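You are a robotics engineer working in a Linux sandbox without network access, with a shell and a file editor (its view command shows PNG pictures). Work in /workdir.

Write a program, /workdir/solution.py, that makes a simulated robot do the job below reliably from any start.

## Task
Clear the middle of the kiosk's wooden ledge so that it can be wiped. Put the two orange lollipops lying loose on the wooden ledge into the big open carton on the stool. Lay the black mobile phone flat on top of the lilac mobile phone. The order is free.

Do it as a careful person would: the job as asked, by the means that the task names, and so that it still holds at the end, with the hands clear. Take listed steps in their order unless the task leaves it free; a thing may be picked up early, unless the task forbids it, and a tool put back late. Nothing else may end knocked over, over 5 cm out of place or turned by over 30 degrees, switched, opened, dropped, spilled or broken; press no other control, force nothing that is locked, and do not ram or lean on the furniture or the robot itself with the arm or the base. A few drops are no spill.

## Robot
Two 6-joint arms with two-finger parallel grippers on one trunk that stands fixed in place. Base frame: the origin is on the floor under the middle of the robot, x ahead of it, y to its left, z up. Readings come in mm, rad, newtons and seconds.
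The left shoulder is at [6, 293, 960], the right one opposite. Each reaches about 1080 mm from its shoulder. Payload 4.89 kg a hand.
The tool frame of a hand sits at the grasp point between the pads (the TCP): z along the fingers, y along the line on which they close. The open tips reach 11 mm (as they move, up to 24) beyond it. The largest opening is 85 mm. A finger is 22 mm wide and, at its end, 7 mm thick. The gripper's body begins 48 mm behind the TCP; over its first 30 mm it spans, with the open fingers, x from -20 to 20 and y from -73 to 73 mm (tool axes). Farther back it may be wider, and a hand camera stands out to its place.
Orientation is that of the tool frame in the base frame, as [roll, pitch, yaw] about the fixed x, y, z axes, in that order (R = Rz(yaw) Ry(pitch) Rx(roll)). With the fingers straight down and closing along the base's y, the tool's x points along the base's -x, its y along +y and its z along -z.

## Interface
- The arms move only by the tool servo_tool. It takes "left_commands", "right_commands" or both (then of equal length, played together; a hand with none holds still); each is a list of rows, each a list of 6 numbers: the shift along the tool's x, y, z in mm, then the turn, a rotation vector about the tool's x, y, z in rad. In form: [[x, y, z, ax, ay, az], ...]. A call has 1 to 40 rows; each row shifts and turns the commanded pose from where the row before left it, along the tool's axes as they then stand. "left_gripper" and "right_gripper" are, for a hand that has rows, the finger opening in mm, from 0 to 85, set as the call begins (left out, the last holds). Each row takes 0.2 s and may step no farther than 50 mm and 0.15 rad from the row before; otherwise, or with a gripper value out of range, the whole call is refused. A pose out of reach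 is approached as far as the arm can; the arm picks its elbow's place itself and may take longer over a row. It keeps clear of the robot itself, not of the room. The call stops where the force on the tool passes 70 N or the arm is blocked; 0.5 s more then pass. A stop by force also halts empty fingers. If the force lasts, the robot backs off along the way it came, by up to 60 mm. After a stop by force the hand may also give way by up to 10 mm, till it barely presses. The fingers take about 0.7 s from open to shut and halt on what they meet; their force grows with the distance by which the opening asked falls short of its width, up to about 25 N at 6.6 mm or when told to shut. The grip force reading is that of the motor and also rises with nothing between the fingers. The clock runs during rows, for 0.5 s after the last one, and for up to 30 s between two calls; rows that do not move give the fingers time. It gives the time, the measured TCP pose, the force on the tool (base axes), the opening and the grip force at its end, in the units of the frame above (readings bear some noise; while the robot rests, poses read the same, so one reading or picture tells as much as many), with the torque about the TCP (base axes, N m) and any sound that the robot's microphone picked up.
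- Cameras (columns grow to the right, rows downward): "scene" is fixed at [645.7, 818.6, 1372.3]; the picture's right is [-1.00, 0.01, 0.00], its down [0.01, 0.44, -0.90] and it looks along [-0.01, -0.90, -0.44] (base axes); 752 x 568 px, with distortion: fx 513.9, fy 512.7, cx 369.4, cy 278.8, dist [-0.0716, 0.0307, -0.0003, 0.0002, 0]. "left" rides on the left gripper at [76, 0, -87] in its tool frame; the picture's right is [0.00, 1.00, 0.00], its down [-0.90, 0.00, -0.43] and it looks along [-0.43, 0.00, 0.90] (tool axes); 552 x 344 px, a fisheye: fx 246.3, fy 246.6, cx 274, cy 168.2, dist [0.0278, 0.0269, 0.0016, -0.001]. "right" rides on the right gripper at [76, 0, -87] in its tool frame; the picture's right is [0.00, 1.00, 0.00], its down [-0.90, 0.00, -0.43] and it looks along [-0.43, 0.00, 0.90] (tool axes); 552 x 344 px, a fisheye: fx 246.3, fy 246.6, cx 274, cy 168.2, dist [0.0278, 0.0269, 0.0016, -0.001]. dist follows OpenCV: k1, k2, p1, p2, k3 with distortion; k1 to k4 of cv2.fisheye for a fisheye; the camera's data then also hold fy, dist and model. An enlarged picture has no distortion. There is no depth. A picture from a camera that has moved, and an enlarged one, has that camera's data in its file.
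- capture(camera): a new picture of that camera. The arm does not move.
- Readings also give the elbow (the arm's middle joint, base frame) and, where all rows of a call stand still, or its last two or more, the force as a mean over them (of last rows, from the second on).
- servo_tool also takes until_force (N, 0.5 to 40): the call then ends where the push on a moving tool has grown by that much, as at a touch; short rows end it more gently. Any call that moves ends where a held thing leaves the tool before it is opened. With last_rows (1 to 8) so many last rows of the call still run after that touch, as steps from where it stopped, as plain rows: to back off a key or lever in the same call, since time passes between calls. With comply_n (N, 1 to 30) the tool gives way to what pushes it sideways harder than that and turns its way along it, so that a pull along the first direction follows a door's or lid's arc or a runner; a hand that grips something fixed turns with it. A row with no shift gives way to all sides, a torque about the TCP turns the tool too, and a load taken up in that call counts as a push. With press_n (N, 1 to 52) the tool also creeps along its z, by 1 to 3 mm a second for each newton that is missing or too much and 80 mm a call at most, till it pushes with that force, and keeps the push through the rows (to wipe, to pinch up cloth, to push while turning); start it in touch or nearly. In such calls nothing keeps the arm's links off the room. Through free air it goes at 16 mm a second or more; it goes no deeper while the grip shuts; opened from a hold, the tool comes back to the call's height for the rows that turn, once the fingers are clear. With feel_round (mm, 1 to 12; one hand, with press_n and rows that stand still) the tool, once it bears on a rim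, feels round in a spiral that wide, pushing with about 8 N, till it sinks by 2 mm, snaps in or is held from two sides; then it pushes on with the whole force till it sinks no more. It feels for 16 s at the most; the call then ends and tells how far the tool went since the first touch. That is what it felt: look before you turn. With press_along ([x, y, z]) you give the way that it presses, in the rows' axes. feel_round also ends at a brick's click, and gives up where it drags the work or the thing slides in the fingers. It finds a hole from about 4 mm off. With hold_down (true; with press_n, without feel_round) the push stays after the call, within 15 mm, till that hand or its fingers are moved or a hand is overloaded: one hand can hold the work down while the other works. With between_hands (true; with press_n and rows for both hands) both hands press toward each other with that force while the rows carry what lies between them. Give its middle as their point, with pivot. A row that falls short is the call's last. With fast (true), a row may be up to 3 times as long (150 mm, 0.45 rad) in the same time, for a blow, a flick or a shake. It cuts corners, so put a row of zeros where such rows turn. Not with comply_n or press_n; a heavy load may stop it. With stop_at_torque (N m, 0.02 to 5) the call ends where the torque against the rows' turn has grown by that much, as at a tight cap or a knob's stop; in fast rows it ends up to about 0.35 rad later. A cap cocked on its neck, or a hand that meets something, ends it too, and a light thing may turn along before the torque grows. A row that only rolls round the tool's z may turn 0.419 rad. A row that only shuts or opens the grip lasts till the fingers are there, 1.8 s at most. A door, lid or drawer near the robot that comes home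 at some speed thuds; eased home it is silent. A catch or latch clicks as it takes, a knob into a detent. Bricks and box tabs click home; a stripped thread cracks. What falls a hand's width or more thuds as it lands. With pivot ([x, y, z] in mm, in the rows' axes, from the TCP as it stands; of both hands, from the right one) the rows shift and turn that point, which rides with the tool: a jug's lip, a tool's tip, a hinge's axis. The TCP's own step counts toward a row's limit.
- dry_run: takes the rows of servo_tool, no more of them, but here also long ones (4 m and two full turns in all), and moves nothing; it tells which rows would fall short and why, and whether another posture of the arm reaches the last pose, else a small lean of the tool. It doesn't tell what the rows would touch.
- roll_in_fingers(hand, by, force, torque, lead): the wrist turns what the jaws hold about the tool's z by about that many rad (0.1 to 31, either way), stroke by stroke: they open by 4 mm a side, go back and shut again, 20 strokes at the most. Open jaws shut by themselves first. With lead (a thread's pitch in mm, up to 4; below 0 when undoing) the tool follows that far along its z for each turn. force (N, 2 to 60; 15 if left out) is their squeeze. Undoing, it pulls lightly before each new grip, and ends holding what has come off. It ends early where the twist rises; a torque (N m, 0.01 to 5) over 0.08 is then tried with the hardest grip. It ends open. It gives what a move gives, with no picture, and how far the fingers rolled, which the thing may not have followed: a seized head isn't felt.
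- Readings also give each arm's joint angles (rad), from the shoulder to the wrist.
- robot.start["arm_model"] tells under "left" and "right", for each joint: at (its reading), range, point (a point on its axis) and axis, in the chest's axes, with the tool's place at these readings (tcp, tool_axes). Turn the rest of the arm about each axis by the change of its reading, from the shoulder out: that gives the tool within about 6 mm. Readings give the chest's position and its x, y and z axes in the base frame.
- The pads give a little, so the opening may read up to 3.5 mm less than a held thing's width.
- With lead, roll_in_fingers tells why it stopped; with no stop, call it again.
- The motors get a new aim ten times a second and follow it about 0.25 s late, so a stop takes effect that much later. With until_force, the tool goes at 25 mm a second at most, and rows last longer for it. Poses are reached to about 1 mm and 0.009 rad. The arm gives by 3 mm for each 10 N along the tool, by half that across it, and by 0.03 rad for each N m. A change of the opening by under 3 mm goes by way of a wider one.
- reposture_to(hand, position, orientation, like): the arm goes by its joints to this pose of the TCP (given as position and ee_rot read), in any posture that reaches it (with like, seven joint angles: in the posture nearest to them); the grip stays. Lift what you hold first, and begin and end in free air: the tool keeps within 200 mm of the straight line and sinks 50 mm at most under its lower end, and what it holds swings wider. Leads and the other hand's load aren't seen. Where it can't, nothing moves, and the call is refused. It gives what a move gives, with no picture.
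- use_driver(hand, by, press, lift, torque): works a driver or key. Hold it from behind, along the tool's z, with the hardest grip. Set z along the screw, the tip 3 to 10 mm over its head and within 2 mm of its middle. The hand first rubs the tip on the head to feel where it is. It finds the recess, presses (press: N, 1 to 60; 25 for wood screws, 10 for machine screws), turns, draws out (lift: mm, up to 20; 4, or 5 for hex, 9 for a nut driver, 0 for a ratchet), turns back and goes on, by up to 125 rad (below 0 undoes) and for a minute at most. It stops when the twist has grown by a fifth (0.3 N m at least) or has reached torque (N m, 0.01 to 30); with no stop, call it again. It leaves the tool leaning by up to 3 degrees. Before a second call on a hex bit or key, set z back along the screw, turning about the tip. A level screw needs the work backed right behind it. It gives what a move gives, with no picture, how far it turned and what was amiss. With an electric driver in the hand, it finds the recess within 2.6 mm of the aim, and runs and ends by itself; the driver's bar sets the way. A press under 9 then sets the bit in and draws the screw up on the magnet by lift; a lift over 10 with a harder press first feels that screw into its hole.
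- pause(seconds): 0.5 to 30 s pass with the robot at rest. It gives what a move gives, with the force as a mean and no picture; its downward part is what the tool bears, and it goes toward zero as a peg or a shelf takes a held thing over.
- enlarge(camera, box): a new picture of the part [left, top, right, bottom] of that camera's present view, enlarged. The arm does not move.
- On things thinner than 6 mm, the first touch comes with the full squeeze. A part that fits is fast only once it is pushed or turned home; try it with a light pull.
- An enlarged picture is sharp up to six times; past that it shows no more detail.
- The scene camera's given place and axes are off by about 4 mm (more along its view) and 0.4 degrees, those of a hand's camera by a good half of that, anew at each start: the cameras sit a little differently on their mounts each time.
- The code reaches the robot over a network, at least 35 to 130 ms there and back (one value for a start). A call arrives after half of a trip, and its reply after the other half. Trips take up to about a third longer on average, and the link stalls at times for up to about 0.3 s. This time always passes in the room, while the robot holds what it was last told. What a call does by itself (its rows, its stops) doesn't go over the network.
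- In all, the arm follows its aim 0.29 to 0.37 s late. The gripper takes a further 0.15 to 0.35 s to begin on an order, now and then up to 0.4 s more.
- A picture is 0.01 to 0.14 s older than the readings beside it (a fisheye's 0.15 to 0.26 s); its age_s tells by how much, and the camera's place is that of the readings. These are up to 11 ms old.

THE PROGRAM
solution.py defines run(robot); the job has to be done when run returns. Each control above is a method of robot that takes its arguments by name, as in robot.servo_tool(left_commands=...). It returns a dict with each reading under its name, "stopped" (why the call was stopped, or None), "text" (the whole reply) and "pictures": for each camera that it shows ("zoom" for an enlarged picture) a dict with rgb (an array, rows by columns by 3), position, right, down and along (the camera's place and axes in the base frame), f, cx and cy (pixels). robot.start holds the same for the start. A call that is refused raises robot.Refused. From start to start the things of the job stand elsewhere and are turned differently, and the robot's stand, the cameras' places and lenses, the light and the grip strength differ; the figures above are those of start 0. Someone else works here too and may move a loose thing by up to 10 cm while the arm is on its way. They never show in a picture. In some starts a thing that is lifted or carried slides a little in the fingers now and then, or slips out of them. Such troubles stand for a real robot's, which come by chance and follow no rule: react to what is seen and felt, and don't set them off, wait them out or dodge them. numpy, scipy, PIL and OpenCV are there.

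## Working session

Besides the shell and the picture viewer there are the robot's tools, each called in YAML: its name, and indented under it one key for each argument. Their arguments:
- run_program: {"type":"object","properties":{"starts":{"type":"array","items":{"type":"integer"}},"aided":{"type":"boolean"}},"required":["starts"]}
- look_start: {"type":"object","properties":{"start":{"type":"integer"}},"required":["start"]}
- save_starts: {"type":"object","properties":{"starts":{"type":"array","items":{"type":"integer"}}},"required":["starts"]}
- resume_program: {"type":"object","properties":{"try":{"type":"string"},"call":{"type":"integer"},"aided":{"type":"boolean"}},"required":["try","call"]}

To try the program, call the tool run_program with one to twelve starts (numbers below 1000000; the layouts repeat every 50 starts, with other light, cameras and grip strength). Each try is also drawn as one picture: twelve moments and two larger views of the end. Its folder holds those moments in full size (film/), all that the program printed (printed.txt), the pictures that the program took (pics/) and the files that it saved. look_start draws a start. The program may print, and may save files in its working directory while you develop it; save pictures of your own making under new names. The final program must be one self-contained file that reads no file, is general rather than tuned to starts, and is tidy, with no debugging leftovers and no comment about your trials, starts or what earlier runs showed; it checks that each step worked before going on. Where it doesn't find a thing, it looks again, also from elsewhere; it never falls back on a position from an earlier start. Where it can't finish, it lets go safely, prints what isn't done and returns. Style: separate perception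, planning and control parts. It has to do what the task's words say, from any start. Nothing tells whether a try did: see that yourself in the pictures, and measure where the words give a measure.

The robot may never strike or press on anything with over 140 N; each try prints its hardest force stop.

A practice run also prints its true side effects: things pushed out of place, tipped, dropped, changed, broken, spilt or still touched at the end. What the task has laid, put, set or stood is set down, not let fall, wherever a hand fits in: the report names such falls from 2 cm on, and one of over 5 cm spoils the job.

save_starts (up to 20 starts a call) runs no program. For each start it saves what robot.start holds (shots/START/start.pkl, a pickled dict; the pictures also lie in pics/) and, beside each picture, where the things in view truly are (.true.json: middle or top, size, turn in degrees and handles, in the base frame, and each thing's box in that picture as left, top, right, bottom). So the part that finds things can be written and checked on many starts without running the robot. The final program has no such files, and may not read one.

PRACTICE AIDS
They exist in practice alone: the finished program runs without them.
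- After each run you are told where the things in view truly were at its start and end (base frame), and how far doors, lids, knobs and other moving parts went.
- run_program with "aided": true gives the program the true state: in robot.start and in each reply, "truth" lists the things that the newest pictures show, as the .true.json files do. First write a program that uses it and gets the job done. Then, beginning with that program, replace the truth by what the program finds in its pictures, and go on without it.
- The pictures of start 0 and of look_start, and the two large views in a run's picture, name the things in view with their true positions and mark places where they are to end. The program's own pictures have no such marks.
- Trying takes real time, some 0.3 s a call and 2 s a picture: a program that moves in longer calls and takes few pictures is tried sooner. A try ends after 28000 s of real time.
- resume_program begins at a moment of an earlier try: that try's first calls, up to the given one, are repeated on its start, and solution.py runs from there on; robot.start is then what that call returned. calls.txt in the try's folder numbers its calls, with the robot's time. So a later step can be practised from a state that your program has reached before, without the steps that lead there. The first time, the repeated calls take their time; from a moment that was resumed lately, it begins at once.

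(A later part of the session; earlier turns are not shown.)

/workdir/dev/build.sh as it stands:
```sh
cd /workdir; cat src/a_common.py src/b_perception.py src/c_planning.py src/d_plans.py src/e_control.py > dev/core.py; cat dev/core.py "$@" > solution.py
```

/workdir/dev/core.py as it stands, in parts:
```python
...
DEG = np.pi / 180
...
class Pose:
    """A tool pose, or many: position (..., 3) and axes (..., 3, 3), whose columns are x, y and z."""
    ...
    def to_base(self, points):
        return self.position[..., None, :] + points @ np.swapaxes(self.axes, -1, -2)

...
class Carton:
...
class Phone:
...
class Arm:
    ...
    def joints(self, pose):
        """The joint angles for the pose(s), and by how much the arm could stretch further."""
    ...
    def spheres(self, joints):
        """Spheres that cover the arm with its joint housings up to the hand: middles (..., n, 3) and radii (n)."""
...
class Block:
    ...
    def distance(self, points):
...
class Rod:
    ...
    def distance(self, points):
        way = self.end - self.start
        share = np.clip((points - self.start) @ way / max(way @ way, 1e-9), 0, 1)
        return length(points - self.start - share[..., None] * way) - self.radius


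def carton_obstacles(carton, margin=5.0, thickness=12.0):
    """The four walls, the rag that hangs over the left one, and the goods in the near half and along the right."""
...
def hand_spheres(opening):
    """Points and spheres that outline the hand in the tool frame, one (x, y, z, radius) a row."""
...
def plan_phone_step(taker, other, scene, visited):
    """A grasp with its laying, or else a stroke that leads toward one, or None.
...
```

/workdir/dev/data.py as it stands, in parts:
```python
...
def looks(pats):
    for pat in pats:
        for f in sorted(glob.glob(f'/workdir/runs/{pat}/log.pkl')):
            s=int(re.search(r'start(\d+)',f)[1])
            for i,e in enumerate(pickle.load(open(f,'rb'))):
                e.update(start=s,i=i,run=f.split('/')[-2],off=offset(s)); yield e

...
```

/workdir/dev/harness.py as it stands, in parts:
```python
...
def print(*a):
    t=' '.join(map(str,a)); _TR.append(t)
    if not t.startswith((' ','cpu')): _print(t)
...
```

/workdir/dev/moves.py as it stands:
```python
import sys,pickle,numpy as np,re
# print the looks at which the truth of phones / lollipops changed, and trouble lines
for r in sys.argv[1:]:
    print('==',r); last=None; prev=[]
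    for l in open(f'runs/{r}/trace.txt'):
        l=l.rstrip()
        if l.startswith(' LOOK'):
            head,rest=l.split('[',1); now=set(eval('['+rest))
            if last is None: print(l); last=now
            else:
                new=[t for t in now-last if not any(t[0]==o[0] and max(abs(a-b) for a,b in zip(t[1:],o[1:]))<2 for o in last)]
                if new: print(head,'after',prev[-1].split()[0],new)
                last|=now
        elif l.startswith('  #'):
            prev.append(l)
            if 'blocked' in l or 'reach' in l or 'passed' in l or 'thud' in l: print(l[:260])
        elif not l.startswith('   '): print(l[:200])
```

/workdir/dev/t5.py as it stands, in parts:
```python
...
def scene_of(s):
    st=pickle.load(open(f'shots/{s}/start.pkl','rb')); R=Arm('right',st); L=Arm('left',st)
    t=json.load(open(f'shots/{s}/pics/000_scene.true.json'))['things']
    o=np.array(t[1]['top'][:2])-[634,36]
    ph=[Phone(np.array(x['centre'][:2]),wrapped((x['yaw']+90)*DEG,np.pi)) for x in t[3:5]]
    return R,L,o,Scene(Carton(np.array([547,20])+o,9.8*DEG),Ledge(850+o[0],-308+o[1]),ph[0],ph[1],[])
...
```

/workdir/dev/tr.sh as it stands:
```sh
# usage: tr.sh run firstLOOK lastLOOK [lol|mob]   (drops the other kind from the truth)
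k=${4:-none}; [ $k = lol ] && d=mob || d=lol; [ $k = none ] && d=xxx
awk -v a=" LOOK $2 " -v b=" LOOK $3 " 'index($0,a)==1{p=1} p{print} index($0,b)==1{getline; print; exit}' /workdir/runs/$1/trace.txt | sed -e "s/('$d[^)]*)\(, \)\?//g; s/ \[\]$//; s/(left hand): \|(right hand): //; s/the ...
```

run_program:
  starts: [6,9,12,13,14,15,16,20,27,28]
  aided: true

```text
start 6: the program ran to its end; ended at 237 s after 118 calls; force stops 0; side effects: none; picture: runs/018_start6/film.png
truly, at the start (base frame, mm): lollipop middle [984.0, 141.0, 939.0], turned -15.0 degrees; big carton top [684.0, 36.0, 684.0], turned -80.0 degrees; lollipop middle [965.0, 98.0, 939.0], turned -30.0 degrees; mobile phone middle [993.0, -88.0, 934.0], turned -179.0 degrees; mobile phone middle [995.0, -245.0, 934.0], turned -90.0 degrees; beige rag middle [752.0, 229.0, 923.0], its own corners [[676.0, 265.0, 807.0], [665.0, 183.0, 904.0], [824.0, 199.0, 879.0], [839.0, 250.0, 844.0]], 24% lying open; big carton middle [592.0, 44.0, 836.0], turned -80.0 degrees
truly, at the end (base frame, mm): lollipop middle [700.0, 48.0, 694.0], turned 76.0 degrees; mobile phone middle [995.0, -236.0, 943.0], turned 90.0 degrees; mobile phone middle [995.0, -245.0, 934.0], turned -90.0 degrees
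truly, parts that move: brass door key turns from -35 (shut) to 100 (open) degrees: -0 at the start, -0 to -0 on the way, -0 at the end; steel door key turns from -35 (shut) to 100 (open) degrees: 0 at the start, 0 to 0 on the way, 0 at the end
Done: the middle of the ledge is clear.

start 9: the program ran to its end; ended at 330 s after 162 calls; force stops 0; side effects: none; picture: runs/018_start9/film.png
truly, at the start (base frame, mm): lollipop middle [984.0, 191.0, 939.0], turned -15.0 degrees; big carton top [684.0, 86.0, 684.0], turned -80.0 degrees; lollipop middle [965.0, 148.0, 939.0], turned -30.0 degrees; mobile phone middle [1022.0, 30.0, 934.0], turned 88.0 degrees; mobile phone middle [989.0, -127.0, 934.0], turned -139.0 degrees
truly, at the end (base frame, mm): lollipop middle [666.0, 99.0, 694.0], turned 126.0 degrees; mobile phone middle [991.0, -132.0, 943.0], turned 49.0 degrees; mobile phone middle [990.0, -131.0, 934.0], turned -139.0 degrees; beige rag middle [752.0, 279.0, 923.0], its own corners [[676.0, 315.0, 807.0], [665.0, 233.0, 904.0], [824.0, 249.0, 879.0], [839.0, 300.0, 844.0]], 24% lying open
truly, parts that move: brass door key turns from -35 (shut) to 100 (open) degrees: -0 at the start, -0 to -0 on the way, -0 at the end; steel door key turns from -35 (shut) to 100 (open) degrees: 0 at the start, 0 to 0 on the way, 0 at the end
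Setback: the thing is no longer where it was seen
Done: the middle of the ledge is clear.

start 12: the program ran to its end; ended at 222 s after 113 calls; force stops 0; side effects: none; picture: runs/018_start12/film.png
truly, at the start (base frame, mm): lollipop middle [984.0, 141.0, 939.0], turned -15.0 degrees; big carton top [684.0, 36.0, 684.0], turned -80.0 degrees; lollipop middle [965.0, 97.0, 939.0], turned -30.0 degrees; mobile phone middle [994.0, -72.0, 934.0], turned -149.0 degrees; mobile phone middle [995.0, -245.0, 934.0], turned -90.0 degrees
truly, at the end (base frame, mm): lollipop middle [699.0, 49.0, 694.0], turned 75.0 degrees; mobile phone middle [995.0, -247.0, 943.0], turned -94.0 degrees; mobile phone middle [995.0, -245.0, 934.0], turned -90.0 degrees
truly, parts that move: brass door key turns from -35 (shut) to 100 (open) degrees: -0 at the start, -0 to -0 on the way, -0 at the end; steel door key turns from -35 (shut) to 100 (open) degrees: 0 at the start, 0 to 0 on the way, 0 at the end
Done: the middle of the ledge is clear.

start 13: the program ran to its end; ended at 227 s after 114 calls; force stops 0; side effects: none; picture: runs/018_start13/film.png
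truly, at the start (base frame, mm): lollipop middle [934.0, 141.0, 939.0], turned -15.0 degrees; big carton top [634.0, 36.0, 684.0], turned -80.0 degrees; lollipop middle [915.0, 97.0, 939.0], turned -30.0 degrees; mobile phone middle [942.0, -35.0, 934.0], turned 53.0 degrees; mobile phone middle [945.0, -245.0, 934.0], turned -90.0 degrees
truly, at the end (base frame, mm): lollipop middle [614.0, -3.0, 694.0], turned 135.0 degrees; mobile phone middle [945.0, -245.0, 943.0], turned 86.0 degrees; mobile phone middle [945.0, -245.0, 934.0], turned -90.0 degrees; lollipop middle [937.0, 413.0, 1251.0], turned 3.0 degrees; wrapped bonbon middle [896.0, -456.0, 1305.0], turned 90.0 degrees; wrapped bonbon middle [896.0, -439.0, 1192.0], turned -95.0 degrees; lollipop middle [931.0, 420.0, 1238.0], turned -35.0 degrees; wrapped bonbon middle [903.0, -480.0, 1283.0], turned -54.0 degrees; wrapped bonbon middle [894.0, -519.0, 1279.0], turned -90.0 degrees; wrapped bonbon middle [898.0, -490.0, 1193.0], turned -87.0 degrees; beige rag middle [702.0, 229.0, 923.0], its own corners [[626.0, 265.0, 807.0], [615.0, 183.0, 904.0], [774.0, 199.0, 879.0], [789.0, 249.0, 844.0]], 24% lying open; wrapped bonbon middle [915.0, -445.0, 1283.0], turned 0.0 degrees; wrapped bonbon middle [900.0, -477.0, 1166.0], turned 101.0 degrees; lollipop middle [932.0, 531.0, 1263.0], turned 18.0 degrees; lollipop middle [929.0, 402.0, 1145.0], turned 16.0 degrees; wrapped bonbon middle [911.0, -429.0, 1166.0], turned 179.0 degrees
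truly, parts that move: brass door key turns from -35 (shut) to 100 (open) degrees: -0 at the start, -0 to -0 on the way, -0 at the end; steel door key turns from -35 (shut) to 100 (open) degrees: 0 at the start, 0 to 0 on the way, 0 at the end
Done: the middle of the ledge is clear.

start 14: the program ran to its end; ended at 275 s after 138 calls; force stops 0; side effects: big carton was pushed out of place; picture: runs/018_start14/film.png
truly, at the start (base frame, mm): lollipop middle [984.0, 191.0, 939.0], turned -15.0 degrees; big carton top [684.0, 86.0, 684.0], turned -80.0 degrees; lollipop middle [965.0, 147.0, 939.0], turned -30.0 degrees; mobile phone middle [1028.0, 59.0, 934.0], turned 90.0 degrees; mobile phone middle [987.0, -171.0, 934.0], turned -93.0 degrees; beige rag middle [752.0, 279.0, 923.0], its own corners [[676.0, 315.0, 807.0], [665.0, 233.0, 904.0], [824.0, 249.0, 879.0], [839.0, 299.0, 844.0]], 24% lying open
truly, at the end (base frame, mm): mobile phone middle [987.0, -170.0, 943.0], turned 88.0 degrees; mobile phone middle [987.0, -171.0, 934.0], turned -93.0 degrees
truly, parts that move: brass door key turns from -35 (shut) to 100 (open) degrees: -0 at the start, -0 to -0 on the way, -0 at the end; steel door key turns from -35 (shut) to 100 (open) degrees: 0 at the start, 0 to 0 on the way, 0 at the end
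Setback: a finger came down on something
Done: the middle of the ledge is clear.

start 15: the program ran to its end; ended at 322 s after 170 calls; force stops 0; side effects: none; picture: runs/018_start15/film.png
truly, at the start (base frame, mm): lollipop middle [984.0, 141.0, 939.0], turned -15.0 degrees; big carton top [684.0, 36.0, 684.0], turned -80.0 degrees; lollipop middle [965.0, 97.0, 939.0], turned -30.0 degrees; mobile phone middle [972.0, -102.0, 934.0], turned -3.0 degrees; mobile phone middle [995.0, -245.0, 934.0], turned -90.0 degrees; beige rag middle [752.0, 229.0, 923.0], its own corners [[676.0, 265.0, 807.0], [665.0, 183.0, 904.0], [824.0, 199.0, 879.0], [839.0, 249.0, 844.0]], 24% lying open
truly, at the end (base frame, mm): lollipop middle [701.0, 47.0, 694.0], turned 75.0 degrees; mobile phone middle [995.0, -245.0, 943.0], turned -92.0 degrees; mobile phone middle [995.0, -244.0, 934.0], turned -89.0 degrees
truly, parts that move: brass door key turns from -35 (shut) to 100 (open) degrees: -0 at the start, -0 to -0 on the way, -0 at the end; steel door key turns from -35 (shut) to 100 (open) degrees: 0 at the start, 0 to 0 on the way, 0 at the end
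Setback: the held thing slipped out of the fingers
Setback: the held thing slipped out of the fingers
Done: the middle of the ledge is clear.

start 16: the program ran to its end; ended at 309 s after 149 calls; force stops 0; side effects: none; picture: runs/018_start16/film.png
truly, at the start (base frame, mm): lollipop middle [984.0, 191.0, 939.0], turned -15.0 degrees; big carton top [684.0, 86.0, 684.0], turned -80.0 degrees; lollipop middle [965.0, 148.0, 939.0], turned -30.0 degrees; mobile phone middle [1006.0, -47.0, 934.0], turned -164.0 degrees; mobile phone middle [995.0, -195.0, 934.0], turned -90.0 degrees; beige rag middle [752.0, 279.0, 923.0], its own corners [[676.0, 315.0, 807.0], [665.0, 233.0, 904.0], [824.0, 249.0, 879.0], [839.0, 300.0, 844.0]], 24% lying open; big carton middle [592.0, 94.0, 836.0], turned -80.0 degrees
truly, at the end (base frame, mm): lollipop middle [666.0, 101.0, 694.0], turned 125.0 degrees; mobile phone middle [998.0, -186.0, 943.0], turned 88.0 degrees; mobile phone middle [995.0, -195.0, 934.0], turned -90.0 degrees; beige rag middle [752.0, 279.0, 923.0], its own corners [[676.0, 315.0, 807.0], [665.0, 233.0, 904.0], [824.0, 249.0, 879.0], [839.0, 300.0, 844.0]], 24% lying open
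truly, parts that move: brass door key turns from -35 (shut) to 100 (open) degrees: -0 at the start, -0 to -0 on the way, -0 at the end; steel door key turns from -35 (shut) to 100 (open) degrees: 0 at the start, 0 to 0 on the way, 0 at the end
Setback: the thing is no longer where it was seen
Done: the middle of the ledge is clear.

start 20: the program ran to its end; ended at 196 s after 101 calls; force stops 0; side effects: none; picture: runs/018_start20/film.png
truly, at the start (base frame, mm): lollipop middle [984.0, 141.0, 939.0], turned -15.0 degrees; big carton top [684.0, 36.0, 684.0], turned -80.0 degrees; lollipop middle [965.0, 98.0, 939.0], turned -30.0 degrees; mobile phone middle [998.0, -89.0, 934.0], turned 87.0 degrees; mobile phone middle [995.0, -245.0, 934.0], turned -90.0 degrees; left carton flap middle [280.0, 950.0, 1035.0], turned to 112.1 degrees (shut 0.0, open 200.0); right carton flap middle [520.0, 950.0, 1035.0], turned to 112.1 degrees (shut 0.0, open 200.0)
truly, at the end (base frame, mm): lollipop middle [704.0, 48.0, 694.0], turned 74.0 degrees; mobile phone middle [995.0, -245.0, 943.0], turned 86.0 degrees; mobile phone middle [995.0, -245.0, 934.0], turned -90.0 degrees
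truly, parts that move: left carton flap turns from 0 (shut) to 200 (open) degrees: 112.1 at the start, 112.1 to 112.1 on the way, 112.1 at the end; right carton flap turns from 0 (shut) to 200 (open) degrees: 112.1 at the start, 112.1 to 112.1 on the way, 112.1 at the end; brass door key turns from -35 (shut) to 100 (open) degrees: -0 at the start, -0 to -0 on the way, -0 at the end; steel door key turns from -35 (shut) to 100 (open) degrees: 0 at the start, 0 to 0 on the way, 0 at the end
Done: the middle of the ledge is clear.

start 27: the program ran to its end; ended at 256 s after 116 calls; force stops 0; side effects: none; picture: runs/018_start27/film.png
truly, at the start (base frame, mm): lollipop middle [984.0, 191.0, 939.0], turned -15.0 degrees; big carton top [684.0, 86.0, 684.0], turned -80.0 degrees; lollipop middle [965.0, 147.0, 939.0], turned -30.0 degrees; mobile phone middle [991.0, 1.0, 934.0], turned 4.0 degrees; mobile phone middle [987.0, -188.0, 934.0], turned 90.0 degrees; beige rag middle [752.0, 279.0, 923.0], its own corners [[676.0, 315.0, 807.0], [665.0, 233.0, 904.0], [824.0, 249.0, 879.0], [839.0, 299.0, 844.0]], 24% lying open
truly, at the end (base frame, mm): mobile phone middle [986.0, -181.0, 943.0], turned -90.0 degrees; mobile phone middle [987.0, -188.0, 934.0], turned 90.0 degrees; beige rag middle [752.0, 279.0, 923.0], its own corners [[676.0, 315.0, 807.0], [665.0, 233.0, 904.0], [824.0, 249.0, 879.0], [839.0, 299.0, 844.0]], 24% lying open
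truly, parts that move: brass door key turns from -35 (shut) to 100 (open) degrees: -0 at the start, -0 to -0 on the way, -0 at the end; steel door key turns from -35 (shut) to 100 (open) degrees: 0 at the start, 0 to 0 on the way, 0 at the end
Done: the middle of the ledge is clear.

start 28: the program ran to its end; ended at 307 s after 172 calls; force stops 0; side effects: none; picture: runs/018_start28/film.png
truly, at the start (base frame, mm): lollipop middle [984.0, 141.0, 939.0], turned -15.0 degrees; big carton top [684.0, 36.0, 684.0], turned -80.0 degrees; lollipop middle [965.0, 98.0, 939.0], turned -30.0 degrees; mobile phone middle [982.0, -62.0, 934.0], turned 163.0 degrees; mobile phone middle [995.0, -245.0, 934.0], turned -90.0 degrees
truly, at the end (base frame, mm): lollipop middle [701.0, 47.0, 694.0], turned 74.0 degrees; big carton top [688.0, 30.0, 684.0], turned -81.0 degrees; mobile phone middle [995.0, -244.0, 943.0], turned 90.0 degrees; mobile phone middle [995.0, -245.0, 934.0], turned -90.0 degrees
truly, parts that move: brass door key turns from -35 (shut) to 100 (open) degrees: -0 at the start, -0 to -0 on the way, -0 at the end; steel door key turns from -35 (shut) to 100 (open) degrees: 0 at the start, 0 to 0 on the way, 0 at the end
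Setback: the thing is no longer where it was seen
Setback: the held thing slipped out of the fingers
Setback: the held thing slipped out of the fingers
Done: the middle of the ledge is clear.
```

```bash
cd /workdir && sh dev/tr.sh 018_start14 12 21 mob | grep -v "find_lol"; python dev/moves.py 018_start15 018_start28 018_start9 018_start16 | grep -v "LOOK 0\|lay_lollipop\|survey_carton" | sed 's/<persist//; s/views_from<//' | cut -c1-170
```

```text
 LOOK 12 survey_carton<lollipop_step [(mob, 1028, 59, 934, 90, 0), (mob, 987, -171, 934, -93, 0)]
    refit_carton (596,71,9.5)
  #67 t143.2 left rows10 {} [919.5, 110.6, 1071.0] w 84.9 gf 0.2 F [0.2, -0.6, 0.8] 
 LOOK 13 survey_ledge<lollipop_step [(mob, 1028, 59, 934, 90, 0), (mob, 987, -171, 934, -93, 0)]
    find_lilac_phone (985,-171,-3,930)
    find_black_phone (1028,59,-0.3,930)
  #70 t150.0 left rows21 {} [489.3, 392, 1262.8] w 84.9 gf 0.1 F [-0.6, -0.7, 0.4] 
  #71 t156.9 right rows31 {} [919, -108.3, 1069.5] w 84.9 gf 0.1 F [0.3, 0.4, -0.6] 
 LOOK 14 survey_ledge<phone_step [(mob, 1028, 59, 934, 90, 0), (mob, 987, -171, 934, -93, 0)]
    find_lilac_phone (987,-170,-2.5,930)
    find_black_phone (1029,61,0.4,930)
  #74 t164.5 right rows21 {} [488.4, -391.1, 1261.2] w 84.9 gf 0.0 F [-0.1, 0.4, -0.3] 
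  #75 t173.2 left rows40 {} [1004.3, 92.9, 1032.1] w 84.9 gf 0.0 F [-0.2, 0.2, 0.1] 
  #76 t174.4 left rows3 {} [1011.6, 72.1, 1011.6] w 84.9 gf 0.1 F [-0.4, 0.5, -0.4] 
  #77 t175.9 left rows1 {left_gripper: 45.0} [1011.8, 71.5, 1011.7] w 44.7 gf 0.0 F [0.2, 0.5, -0.1] 
 LOOK 15 come_down<slide_phone<phone_step [(mob, 1028, 59, 934, 90, 0), (mob, 987, -171, 934, -93, 0)]
    shows_phone True
  #80 t178.5 left rows4 {} [1011.2, 72.6, 969.0] w 44.7 gf 0.1 F [0, -0.3, 0.0] 
  #81 t180.3 left rows5 {until_force: 4.0} [1011.9, 72.2, 961.8] w 44.7 gf 0.4 F [0.5, 0.3, 0.3] row 5 TOUCH
 LOOK 16 come_down<slide_phone<phone_step [(mob, 1028, 59, 934, 90, 0), (mob, 987, -171, 934, -93, 0)]
    shows_phone True
  #84 t188.4 left rows29 {press_n: 14.0} [996.5, -39.3, 964.3] w 44.7 gf 0.0 F [0.2, 1.1, 0.1] row 29 the arm was blocked (forearm on somethi
  #85 t190.0 left rows4 {} [997.2, -39.3, 974.6] w 44.7 gf 0.0 F [0.3, -0.4, 0.6] 
  #86 t196.1 left rows27 {} [489.4, 389.2, 1263.3] w 44.7 gf 0.1 F [0.2, -0.3, 0.6] 
  #87 t201.0 right rows21 {} [918.8, -107.3, 1067.3] w 84.9 gf 0.1 F [-0.4, -0.1, 1.2] 
 LOOK 17 survey_ledge<phone_step [(mob, 1012, -48, 934, 92, 0), (mob, 987, -171, 934, -93, 0)]
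    find_lilac_phone (988,-170,-2.5,930)
    find_black_phone (1013,-47,1.6,930)
  #90 t204.9 right rows6 {} [1002.9, -48.8, 994.9] w 84.9 gf 0.0 F [0.2, 0, 1.4] 
 LOOK 18 come_down<take<carry_phone [(mob, 1012, -48, 934, 92, 0), (mob, 987, -171, 934, -93, 0)]
    shows_phone True
  #93 t207.3 right rows3 {} [1006.9, -47.2, 962.4] w 84.9 gf 0.1 F [0.1, 0.3, -0.3] 
  #94 t209.3 right rows9 {until_force: 4.0} [1007.6, -47.1, 954.0] w 84.9 gf 0.5 F [0.3, -0.4, 0.7] row 7 TOUCH
Setback: a finger came down on something
  #95 t210.7 right rows4 {} [1006.3, -47.1, 984.6] w 84.9 gf 0.1 F [-1, 0, 0.7] 
  #96 t212.7 right rows6 {} [917.9, -108.5, 1069.2] w 84.9 gf 0.1 F [-0.2, -0.2, -0.1] 
 LOOK 19 survey_ledge<phone_step [(mob, 993, 8, 934, 92, 0), (mob, 987, -171, 934, -93, 0)]
    find_lilac_phone (988,-170,-2.5,930)
    find_black_phone (993,9,1.2,930)
  #99 t220.1 right rows21 {} [993.6, 8.7, 1002.8] w 84.9 gf 0.0 F [-0.3, 0.2, 0.7] 
 LOOK 20 come_down<slide_phone<phone_step [(mob, 993, 8, 934, 92, 0), (mob, 987, -171, 934, -93, 0)]
    shows_phone True
  #102 t222.8 right rows4 {} [991.8, 9.3, 962.4] w 84.9 gf 0.1 F [-0.4, 0.1, -0.2] 
  #103 t224.6 right rows5 {until_force: 4.0} [992.8, 9.1, 954.3] w 84.9 gf 0.0 F [-0.2, 0.3, 1.2] row 5 TOUCH
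 LOOK 21 come_down<slide_phone<phone_step [(mob, 993, 8, 934, 92, 0), (mob, 987, -171, 934, -93, 0)]
    shows_phone True
== 018_start15
 LOOK 17 survey_ledge<phone_step  after #88 [('mob', 994, -60, 934, -25, 0)]
 LOOK 20 survey_ledge<phone_step  after #100 [('mob', 996, -90, 934, -43, 0)]
Setback: the held thing slipped out of the fingers
 LOOK 24 survey_ledge<phone_step  after #120 [('mob', 1002, -151, 939, -62, 4)]
Setback: the held thing slipped out of the fingers
 LOOK 28 survey_ledge<phone_step  after #140 [('mob', 999, -212, 943, -73, 0)]
 LOOK 32 carry_phone<phone_step  after #156 [('mob', 995, -245, 958, -92, 0)]
 LOOK 33 carry_phone<phone_step  after #159 [('mob', 995, -245, 944, -92, 0)]
Done: the middle of the ledge is clear.
cpu 13.693456219
== 018_start28
 LOOK 17 survey_ledge<phone_step  after #83 [('mob', 988, -88, 934, 147, 0)]
 LOOK 18 come_down<take<carry_phone  after #86 [('mob', 996, -6, 934, 147, 0)]
Setback: the thing is no longer where it was seen
 LOOK 22 survey_ledge<phone_step  after #101 [('mob', 1004, -90, 934, 131, 0)]
Setback: the held thing slipped out of the fingers
 LOOK 26 survey_ledge<phone_step  after #121 [('mob', 1008, -150, 939, 114, 4)]
Setback: the held thing slipped out of the fingers
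 LOOK 30 survey_ledge<phone_step  after #142 [('mob', 997, -214, 943, 93, 0)]
 LOOK 34 carry_phone<phone_step  after #158 [('mob', 996, -244, 959, 90, 0)]
 LOOK 35 carry_phone<phone_step  after #161 [('mob', 995, -244, 944, 90, 0)]
Done: the middle of the ledge is clear.
cpu 13.250166594
== 018_start9
 LOOK 17 survey_ledge<phone_step  after #87 [('mob', 1009, 2, 934, 103, 0), ('mob', 990, -131, 934, -139, 0)]
 LOOK 20 survey_ledge<phone_step  after #102 [('mob', 998, 6, 934, 101, 0)]
 LOOK 22 come_down<slide_phone<phone_step  after #110 [('mob', 977, 56, 934, 101, 0)]
Setback: the thing is no longer where it was seen
 LOOK 26 survey_ledge<phone_step  after #132 [('mob', 1003, 33, 934, 101, 0)]
 LOOK 30 carry_phone<phone_step  after #148 [('mob', 991, -131, 959, 49, 0)]
 LOOK 31 carry_phone<phone_step  after #151 [('mob', 991, -132, 944, 49, 0)]
Done: the middle of the ledge is clear.
cpu 12.755958606
== 018_start16
 LOOK 17 survey_ledge<phone_step  after #83 [('mob', 973, -44, 934, 168, 0)]
 LOOK 20 survey_ledge<phone_step  after #100 [('mob', 981, 14, 934, 153, 0)]
 LOOK 23 survey_ledge<phone_step  after #113 [('mob', 986, -47, 934, 136, 0)]
 LOOK 24 come_down<take<carry_phone  after #116 [('mob', 1014, -61, 934, 136, 0)]
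Setback: the thing is no longer where it was seen
 LOOK 29 carry_phone<phone_step  after #135 [('mob', 997, -186, 958, 88, 0)]
 LOOK 30 carry_phone<phone_step  after #138 [('mob', 998, -186, 943, 88, 0)]
Done: the middle of the ledge is clear.
cpu 14.45455235
```

View /workdir/runs/018_start14/film.png

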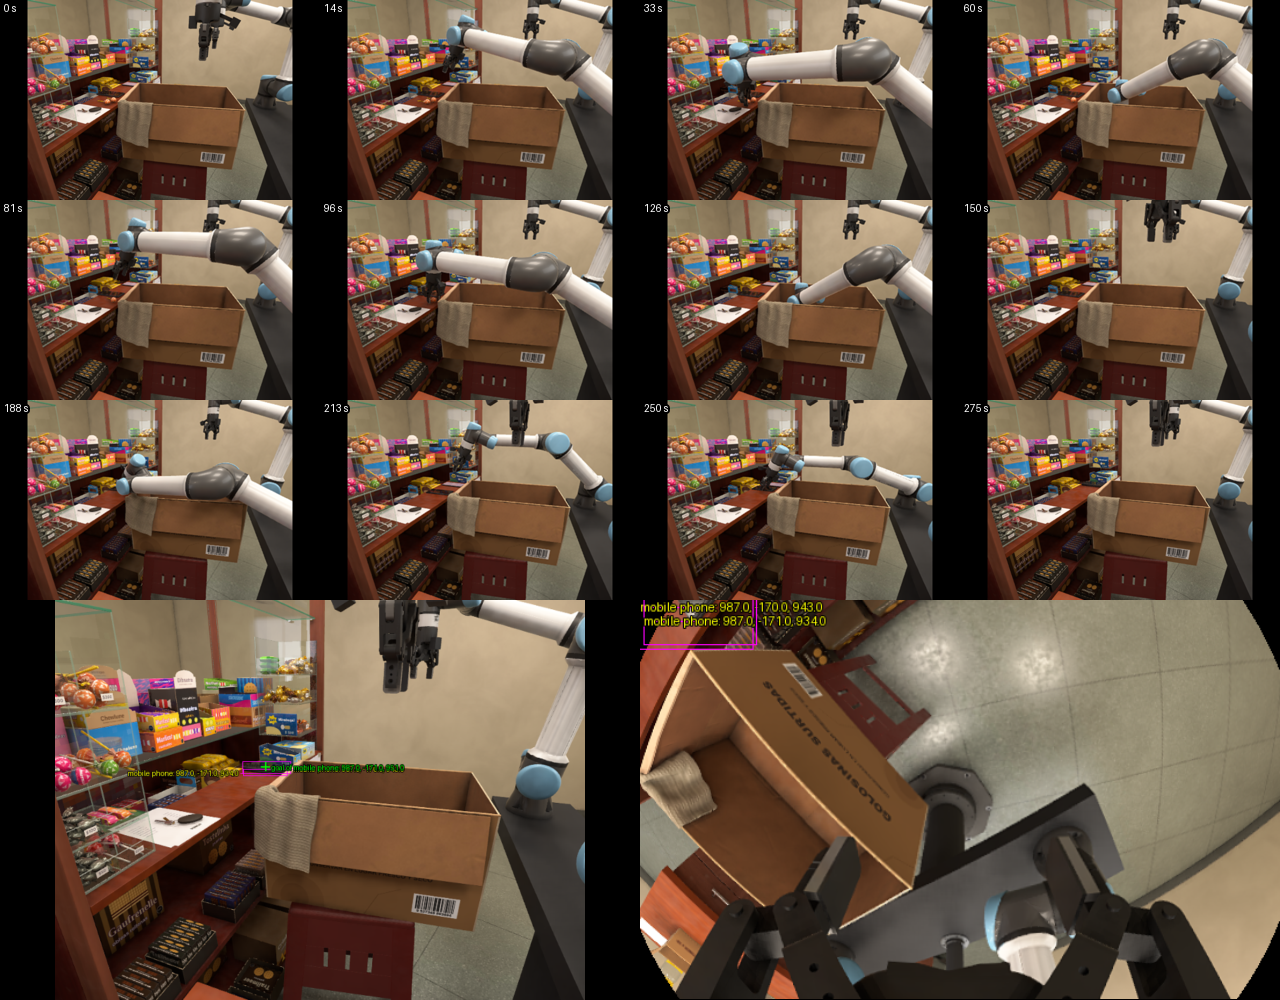

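```bash
cd /workdir && cat > dev/probe.py <<'EOF'

def run(robot):
    r=robot.start
    print({k:r[k] for k in r if k.startswith('left')}, r['stopped'])
EOF
sh dev/build.sh dev/probe.py; grep -n "^8[1-5]" runs/018_start14/calls.txt | cut -c1-200; cat > dev/t14.py <<'EOF'
import sys; sys.path.insert(0,'dev')
from t5 import *
R,L,o,sc=scene_of(14); sc.black=Phone(np.array([1029,61.]),.4*DEG); sc.carton=Carton(np.array([596,71.]),9.5*DEG); sc.lilac=Phone(np.array([987,-170.]),-2.5*DEG)
k=plan_phone_step(R,L,sc,[]); obs=carton_obstacles(sc.carton,0.)
for i in range(0,len(k.path),3):
    p=k.path[i:i+1]; j,sl=L.joints(p); links,rad=L.spheres(j)
    print(p.position[0],'slack',sl,[(n,round((ob.distance(links)-rad).min()),(ob.distance(links)-rad).argmin().item()) for n,ob in enumerate(obs[:5]) if n!=2],links[0,0],links[0,26])
EOF
python dev/t14.py; python - <<'EOF'
import cv2,glob
f=sorted(glob.glob('/workdir/runs/018_start14/film/*')); print([x.split('/')[-1] for x in f][7:10])
cv2.imwrite('/workdir/dev/a.jpg',cv2.resize(cv2.imread(f[8])[120:420,130:752],None,fx=1.8,fy=1.8))
EOF
```

```text
81:81 180.3 s servo_tool
82:82 181.4 s pause
83:83 181.4 s capture
84:84 188.4 s servo_tool
85:85 190.0 s servo_tool
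[1013.9   74.3  961.6] slack [43.8] [(0, 25, 79), (1, 28, 3), (3, 22, 79), (4, 11, 98)] [ 823.1  345.8 1060.6] [ 440.1  369.4 1143.3]
[1010.9   59.7  961.6] slack [42.3] [(0, 23, 79), (1, 28, 2), (3, 21, 79), (4, 19, 98)] [ 823.3  332.2 1060.2] [ 440.4  362.6 1140.8]
[1007.9   45.   961.6] slack [40.5] [(0, 21, 79), (1, 27, 2), (3, 19, 79), (4, 19, 1)] [ 823.5  318.5 1059.8] [ 440.7  355.7 1137.9]
[1004.9   30.4  961.6] slack [38.4] [(0, 20, 79), (1, 27, 1), (3, 18, 79), (4, 18, 0)] [ 823.7  304.8 1059.4] [ 441.   348.8 1134.5]
[1001.9   15.7  961.6] slack [36.1] [(0, 18, 79), (1, 26, 13), (3, 17, 79), (4, 18, 0)] [ 823.9  291.1 1059. ] [ 441.4  341.9 1130.7]
[998.9   1.1 961.6] slack [33.6] [(0, 17, 80), (1, 26, 0), (3, 17, 80), (4, 18, 0)] [ 824.1  277.2 1058.7] [ 441.8  334.8 1126.3]
[995.9 -13.6 961.6] slack [30.8] [(0, 14, 80), (1, 25, 0), (3, 14, 80), (4, 17, 0)] [ 824.3  263.3 1058.3] [ 442.3  327.8 1121.3]
[993.  -28.2 961.6] slack [27.7] [(0, 12, 80), (1, 25, 0), (3, 12, 80), (4, 17, 0)] [ 824.4  249.4 1058. ] [ 442.8  320.6 1115.7]
[990.  -42.8 961.6] slack [24.5] [(0, 9, 80), (1, 25, 0), (3, 9, 70), (4, 17, 0)] [ 824.6  235.4 1057.7] [ 443.4  313.4 1109.3]
['07_150s.png', '08_188s.png', '09_213s.png']
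```

resume_program:
  try: "018_start14"
  call: 84

```text
start 14: the program ran to its end; ended at 188 s after 0 calls; force stops 0; side effects: big carton was pushed out of place; rag is still touched; picture: runs/019_start14/film.png
truly, at the start (base frame, mm): lollipop middle [984.0, 191.0, 939.0], turned -15.0 degrees; big carton top [684.0, 86.0, 684.0], turned -80.0 degrees; lollipop middle [965.0, 147.0, 939.0], turned -30.0 degrees; mobile phone middle [1028.0, 59.0, 934.0], turned 90.0 degrees; mobile phone middle [987.0, -171.0, 934.0], turned -93.0 degrees; beige rag middle [752.0, 279.0, 923.0], its own corners [[676.0, 315.0, 807.0], [665.0, 233.0, 904.0], [824.0, 249.0, 879.0], [839.0, 299.0, 844.0]], 24% lying open
truly, at the end (base frame, mm): lollipop middle [632.0, 37.0, 699.0], turned 125.0 degrees; big carton top [650.0, 17.0, 689.0], turned -86.0 degrees; lollipop middle [714.0, -18.0, 697.0], turned 41.0 degrees; mobile phone middle [1012.0, -48.0, 934.0], turned 92.0 degrees; mobile phone middle [987.0, -171.0, 934.0], turned -93.0 degrees; alfajor pack middle [1128.0, -107.0, 875.0], turned -90.0 degrees; yellow alfajor tray middle [1150.0, -144.0, 895.0], turned 180.0 degrees; alfajor pack middle [1128.0, -184.0, 875.0], turned -90.0 degrees; chocolate tablet middle [1143.0, 112.0, 875.0], turned 0.0 degrees; chocolate tablet middle [1143.0, 134.0, 875.0], turned 0.0 degrees; alfajor pack middle [1172.0, -184.0, 875.0], turned -90.0 degrees; blue wafer carton middle [990.0, -289.0, 964.0], turned -94.0 degrees; chocolate wafer middle [957.0, -287.0, 957.0], turned -4.0 degrees; chocolate wafer middle [957.0, -287.0, 941.0], turned -4.0 degrees; chocolate wafer middle [1024.0, -292.0, 957.0], turned -4.0 degrees; chocolate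 wafer middle [1023.0, -292.0, 941.0], turned -4.0 degrees
truly, parts that move: brass door key turns from -35 (shut) to 100 (open) degrees: -0 at the start, -0 to -0 on the way, -0 at the end; steel door key turns from -35 (shut) to 100 (open) degrees: 0 at the start, 0 to 0 on the way, 0 at the end
{'left_position': [996.7, -39.2, 964.6], 'left_ee_rot': [-3.119, -0.852, -0.616], 'left_contact_force': [-0.8, -0.3, 1.0], 'left_torque': [0.02, -0.02, 0.02], 'left_grip_width': 44.9, 'left_gripper_force': 0.0, 'left_joint angles': [0.272, 1.213, 0.0, 0.51, 2.55, 1.335, 2.911], 'left_elbow': [439.7, 305.8, 1109.1], "left joints allow a turn about the tool's z of": [5.934, 0.0]} stopped in row 29 (left hand): the arm was blocked (forearm on something outside); the commanded pose is now the measured one
```

View /workdir/dev/a.jpg

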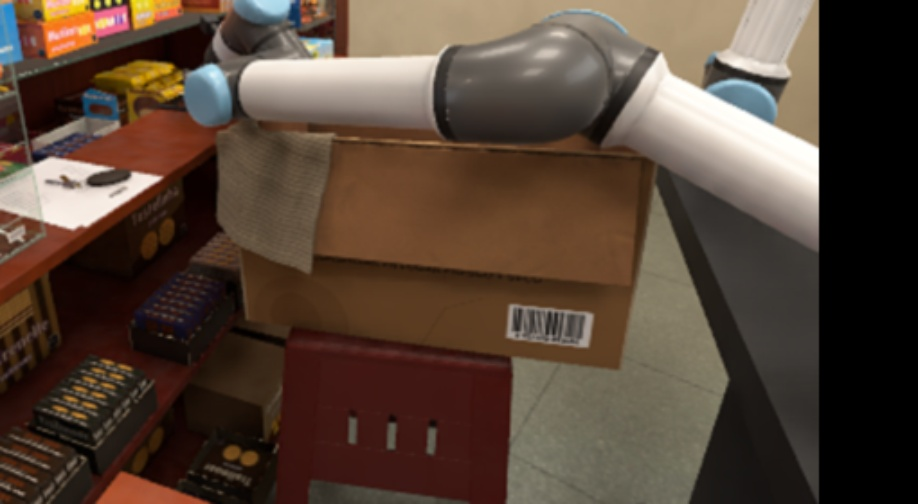

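```bash
cd /workdir && cat > dev/cart.py <<'EOF'
import sys; sys.path.insert(0,'dev'); import data,numpy as np
last={}
for e in data.looks(sys.argv[1:]):
    for t in e['truth']:
        if t['name'] in ('big carton','beige rag','blue wafer carton'):
            k=(e['run'],t['name'],'top' in t); p=np.array(t.get('centre',t.get('top')))
            if k in last and np.abs(p-last[k][0]).max()>2.5: print(e['run'],t['name'],last[k][1],'->',e['i'],e['tag'].split('<')[1],p-last[k][0])
            if k not in last or np.abs(p-last[k][0]).max()>2.5: last[k]=[p,e['i']]
            last[k][1]=e['i']
EOF
python dev/cart.py '018*' '014*'; cat > dev/probe.py <<'EOF'

def run(robot):
    r=robot.start; ims=[]
    R=Rotation.from_euler('xyz',r['left_ee_rot']).as_matrix()
    for k in range(4):
        c=robot.enlarge(camera='scene',box=[200,220,420,340]); ims.append(cv2.resize(c['pictures']['zoom']['rgb'],(660,360)))
        print(r['left_position'],r['left_joint angles'],[(t['name'],t.get('centre',t.get('top'))) for t in robot.capture(camera='scene')['truth'] if t['name'] in('big carton','beige rag')])
        r=robot.servo_tool(left_commands=[[*(R.T@[-1,-5,0]),0,0,0]]*3)
    cv2.imwrite('probe.jpg',np.vstack([np.hstack(ims[:2]),np.hstack(ims[2:])])[...,::-1])
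EOF
sh dev/build.sh dev/probe.py
```

```text
018_start12 beige rag 6 -> 7 survey_carton [ 3. -2.  0.]
018_start15 beige rag 6 -> 7 survey_carton [ 3. -2.  0.]
018_start15 big carton 11 -> 12 survey_carton [ 5. -6.  0.]
018_start15 beige rag 11 -> 12 survey_carton [ 6. -6.  0.]
018_start15 big carton 11 -> 12 survey_carton [ 5. -5.  0.]
018_start20 big carton 11 -> 12 survey_carton [ 2. -3.  0.]
018_start20 beige rag 11 -> 12 survey_carton [ 5. -4.  0.]
018_start20 big carton 11 -> 12 survey_carton [ 3. -2.  0.]
018_start28 big carton 6 -> 7 survey_carton [ 2. -3.  0.]
018_start28 beige rag 6 -> 7 survey_carton [ 4. -4.  0.]
018_start28 big carton 6 -> 7 survey_carton [ 3. -2.  0.]
018_start28 big carton 11 -> 12 survey_carton [ 2. -3.  0.]
018_start28 beige rag 11 -> 12 survey_carton [ 4. -3.  0.]
018_start28 big carton 11 -> 12 survey_carton [ 2. -3.  0.]
018_start6 blue wafer carton 22 -> 23 survey_ledge [-1. -3.  0.]
```

resume_program:
  try: "018_start14"
  call: 82
  aided: true

```text
start 14: the program ran to its end; ended at 187 s after 12 calls; force stops 0; side effects: phone black is still touched; rag is still touched; picture: runs/020_start14/film.png
truly, at the start (base frame, mm): lollipop middle [984.0, 191.0, 939.0], turned -15.0 degrees; big carton top [684.0, 86.0, 684.0], turned -80.0 degrees; lollipop middle [965.0, 147.0, 939.0], turned -30.0 degrees; mobile phone middle [1028.0, 59.0, 934.0], turned 90.0 degrees; mobile phone middle [987.0, -171.0, 934.0], turned -93.0 degrees; beige rag middle [752.0, 279.0, 923.0], its own corners [[676.0, 315.0, 807.0], [665.0, 233.0, 904.0], [824.0, 249.0, 879.0], [839.0, 299.0, 844.0]], 24% lying open
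truly, at the end (base frame, mm): lollipop middle [663.0, 99.0, 694.0], turned 128.0 degrees; big carton top [684.0, 86.0, 684.0], turned -80.0 degrees; lollipop middle [747.0, 51.0, 694.0], turned 46.0 degrees; mobile phone middle [1020.0, 12.0, 934.0], turned 90.0 degrees; mobile phone middle [987.0, -171.0, 934.0], turned -93.0 degrees; alfajor pack middle [1128.0, -107.0, 875.0], turned -90.0 degrees; chocolate tablet middle [1143.0, 112.0, 875.0], turned 0.0 degrees; chocolate tablet middle [1143.0, 134.0, 875.0], turned 0.0 degrees; chocolate tablet middle [1143.0, 155.0, 875.0], turned 0.0 degrees; yellow alfajor tray middle [1150.0, -144.0, 895.0], turned 180.0 degrees; chocolate tablet middle [1143.0, 176.0, 875.0], turned 0.0 degrees; alfajor pack middle [1128.0, -184.0, 875.0], turned -90.0 degrees; chocolate tablet middle [1143.0, 197.0, 875.0], turned 0.0 degrees; white gum tray middle [1235.0, 46.0, 892.0], turned 0.0 degrees; key fob middle [967.0, 291.0, 936.0], turned -125.0 degrees; orange chew carton middle [1234.0, 112.0, 1087.0], turned -83.0 degrees
truly, parts that move: brass door key turns from -35 (shut) to 100 (open) degrees: -0 at the start, -0 to -0 on the way, -0 at the end; steel door key turns from -35 (shut) to 100 (open) degrees: 0 at the start, 0 to 0 on the way, 0 at the end
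[1011.9, 72.2, 962.0] [0.14, 1.103, 0.0, 0.709, 2.578, 1.241, 2.82] [('big carton', [684.0, 86.0, 684.0])]
[1008.3, 56.0, 961.7] [0.159, 1.11, 0.0, 0.696, 2.58, 1.257, 2.834] [('big carton', [684.0, 86.0, 684.0])]
[1005.5, 42.8, 961.8] [0.176, 1.119, 0.0, 0.682, 2.576, 1.269, 2.847] [('big carton', [684.0, 86.0, 684.0])]
[1003.1, 26.9, 961.7] [0.195, 1.131, 0.0, 0.658, 2.569, 1.281, 2.861] [('big carton', [684.0, 86.0, 684.0])]
```

View /workdir/runs/020_start14/probe.jpg

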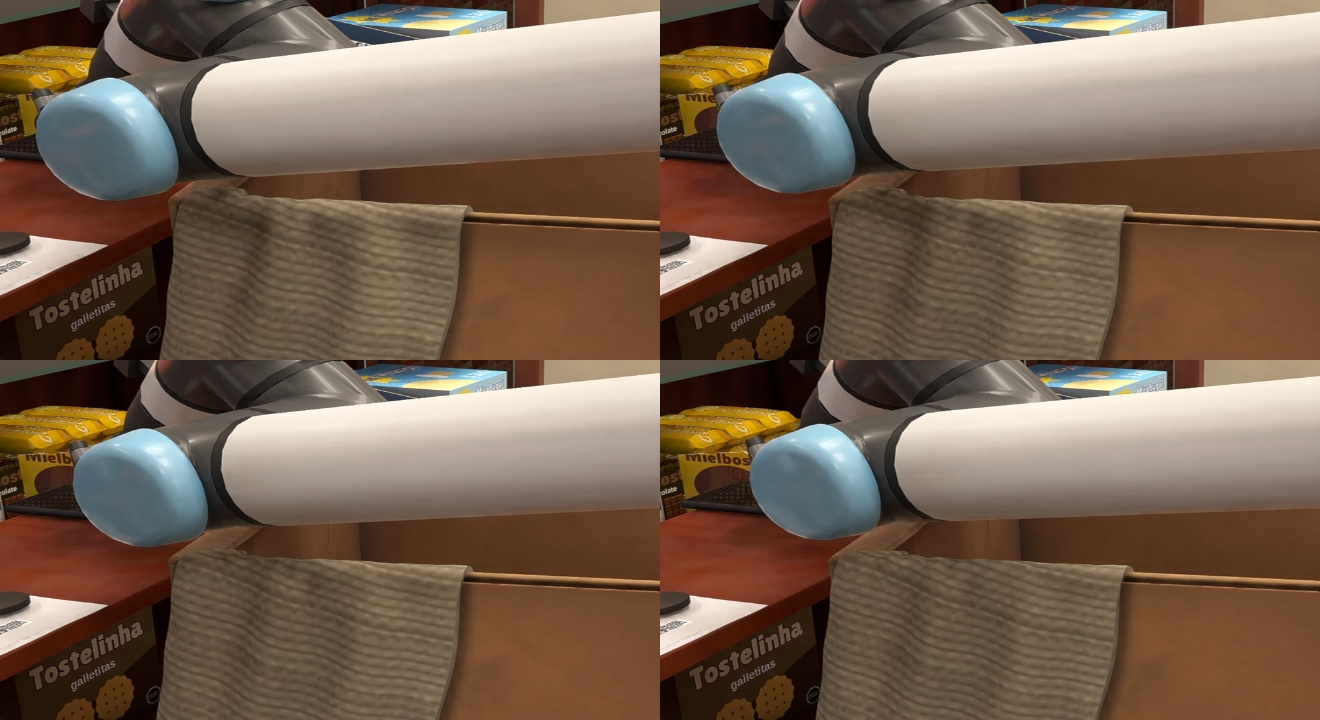

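```bash
cd /workdir && cat > dev/t15.py <<'EOF'
import sys; sys.path.insert(0,'dev'); import data
from t5 import *
R,L,_,_=scene_of(0); best={}
for e in data.looks(sys.argv[1:]):
    if 'lay_lol' in e['tag']: continue
    A=L if e['hand']=='left' else R; p=Pose(e['position'],e['axes']); links,rad=A.spheres(A.joints(p)[0]); hs=hand_spheres(round(e['opening']))
    obs=carton_obstacles(Carton(e['off']+(547,20),9.8*DEG),0.)
    for n,ob in enumerate(obs[:5]):
        d=ob.distance(links)-rad
        for part,v in (('housing',min(d[:13].min(),d[87:].min())),('forearm',d[13:57].min()),('upper',d[57:87].min()),('hand',(ob.distance(p.to_base(hs[:,:3]))-hs[:,3]).min())):
            best.setdefault((e['hand'],part,'rag' if n==4 else 'wall'),[]).append((round(v),e['run'][4:],e['i']))
for k in sorted(best): print(k,sorted(best[k])[:5])
EOF
python dev/t15.py '018*' '014*'
```

```text
('left', 'forearm', 'rag') [(17, 'start14', 16), (28, 'start27', 16), (67, 'start14', 15), (77, 'start27', 15), (127, 'start6', 59)]
('left', 'forearm', 'wall') [(30, 'start14', 16), (33, 'start14', 16), (38, 'start27', 16), (38, 'start27', 16), (78, 'start14', 15)]
('left', 'hand', 'rag') [(24, 'start6', 59), (25, 'start6', 14), (26, 'start12', 10), (26, 'start20', 10), (26, 'start28', 10)]
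('left', 'hand', 'wall') [(10, 'start27', 16), (15, 'start6', 59), (19, 'start6', 14), (20, 'start12', 10), (20, 'start15', 10)]
('left', 'housing', 'rag') [(17, 'start14', 16), (27, 'start27', 16), (58, 'start14', 15), (77, 'start27', 15), (110, 'start1', 5)]
('left', 'housing', 'wall') [(25, 'start14', 16), (26, 'start14', 16), (36, 'start27', 16), (38, 'start27', 16), (73, 'start14', 15)]
('left', 'upper', 'rag') [(178, 'start8', 4), (180, 'start10', 4), (187, 'start13', 4), (189, 'start13', 5), (191, 'start8', 5)]
('left', 'upper', 'wall') [(25, 'start27', 9), (25, 'start27', 16), (26, 'start1', 9), (26, 'start9', 9), (27, 'start14', 9)]
('right', 'forearm', 'rag') [(293, 'start28', 21), (308, 'start28', 20), (344, 'start9', 28), (345, 'start13', 20), (345, 'start9', 23)]
('right', 'forearm', 'wall') [(41, 'start28', 21), (61, 'start9', 28), (62, 'start9', 22), (63, 'start9', 23), (63, 'start9', 29)]
('right', 'hand', 'rag') [(162, 'start28', 21), (173, 'start28', 20), (180, 'start9', 28), (181, 'start9', 29), (186, 'start9', 25)]
('right', 'hand', 'wall') [(3, 'start1', 16), (5, 'start10', 23), (5, 'start10', 23), (5, 'start9', 22), (5, 'start9', 28)]
('right', 'housing', 'rag') [(172, 'start28', 21), (188, 'start28', 20), (221, 'start9', 28), (222, 'start9', 23), (223, 'start9', 22)]
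('right', 'housing', 'wall') [(13, 'start12', 16), (14, 'start9', 22), (15, 'start9', 28), (16, 'start9', 29), (17, 'start9', 23)]
('right', 'upper', 'rag') [(348, 'start13', 18), (353, 'start13', 20), (355, 'start13', 19), (357, 'start13', 15), (362, 'start28', 21)]
('right', 'upper', 'wall') [(5, 'start6', 32), (5, 'start6', 32), (5, 'start9', 16), (6, 'start9', 16), (9, 'start6', 31)]
```

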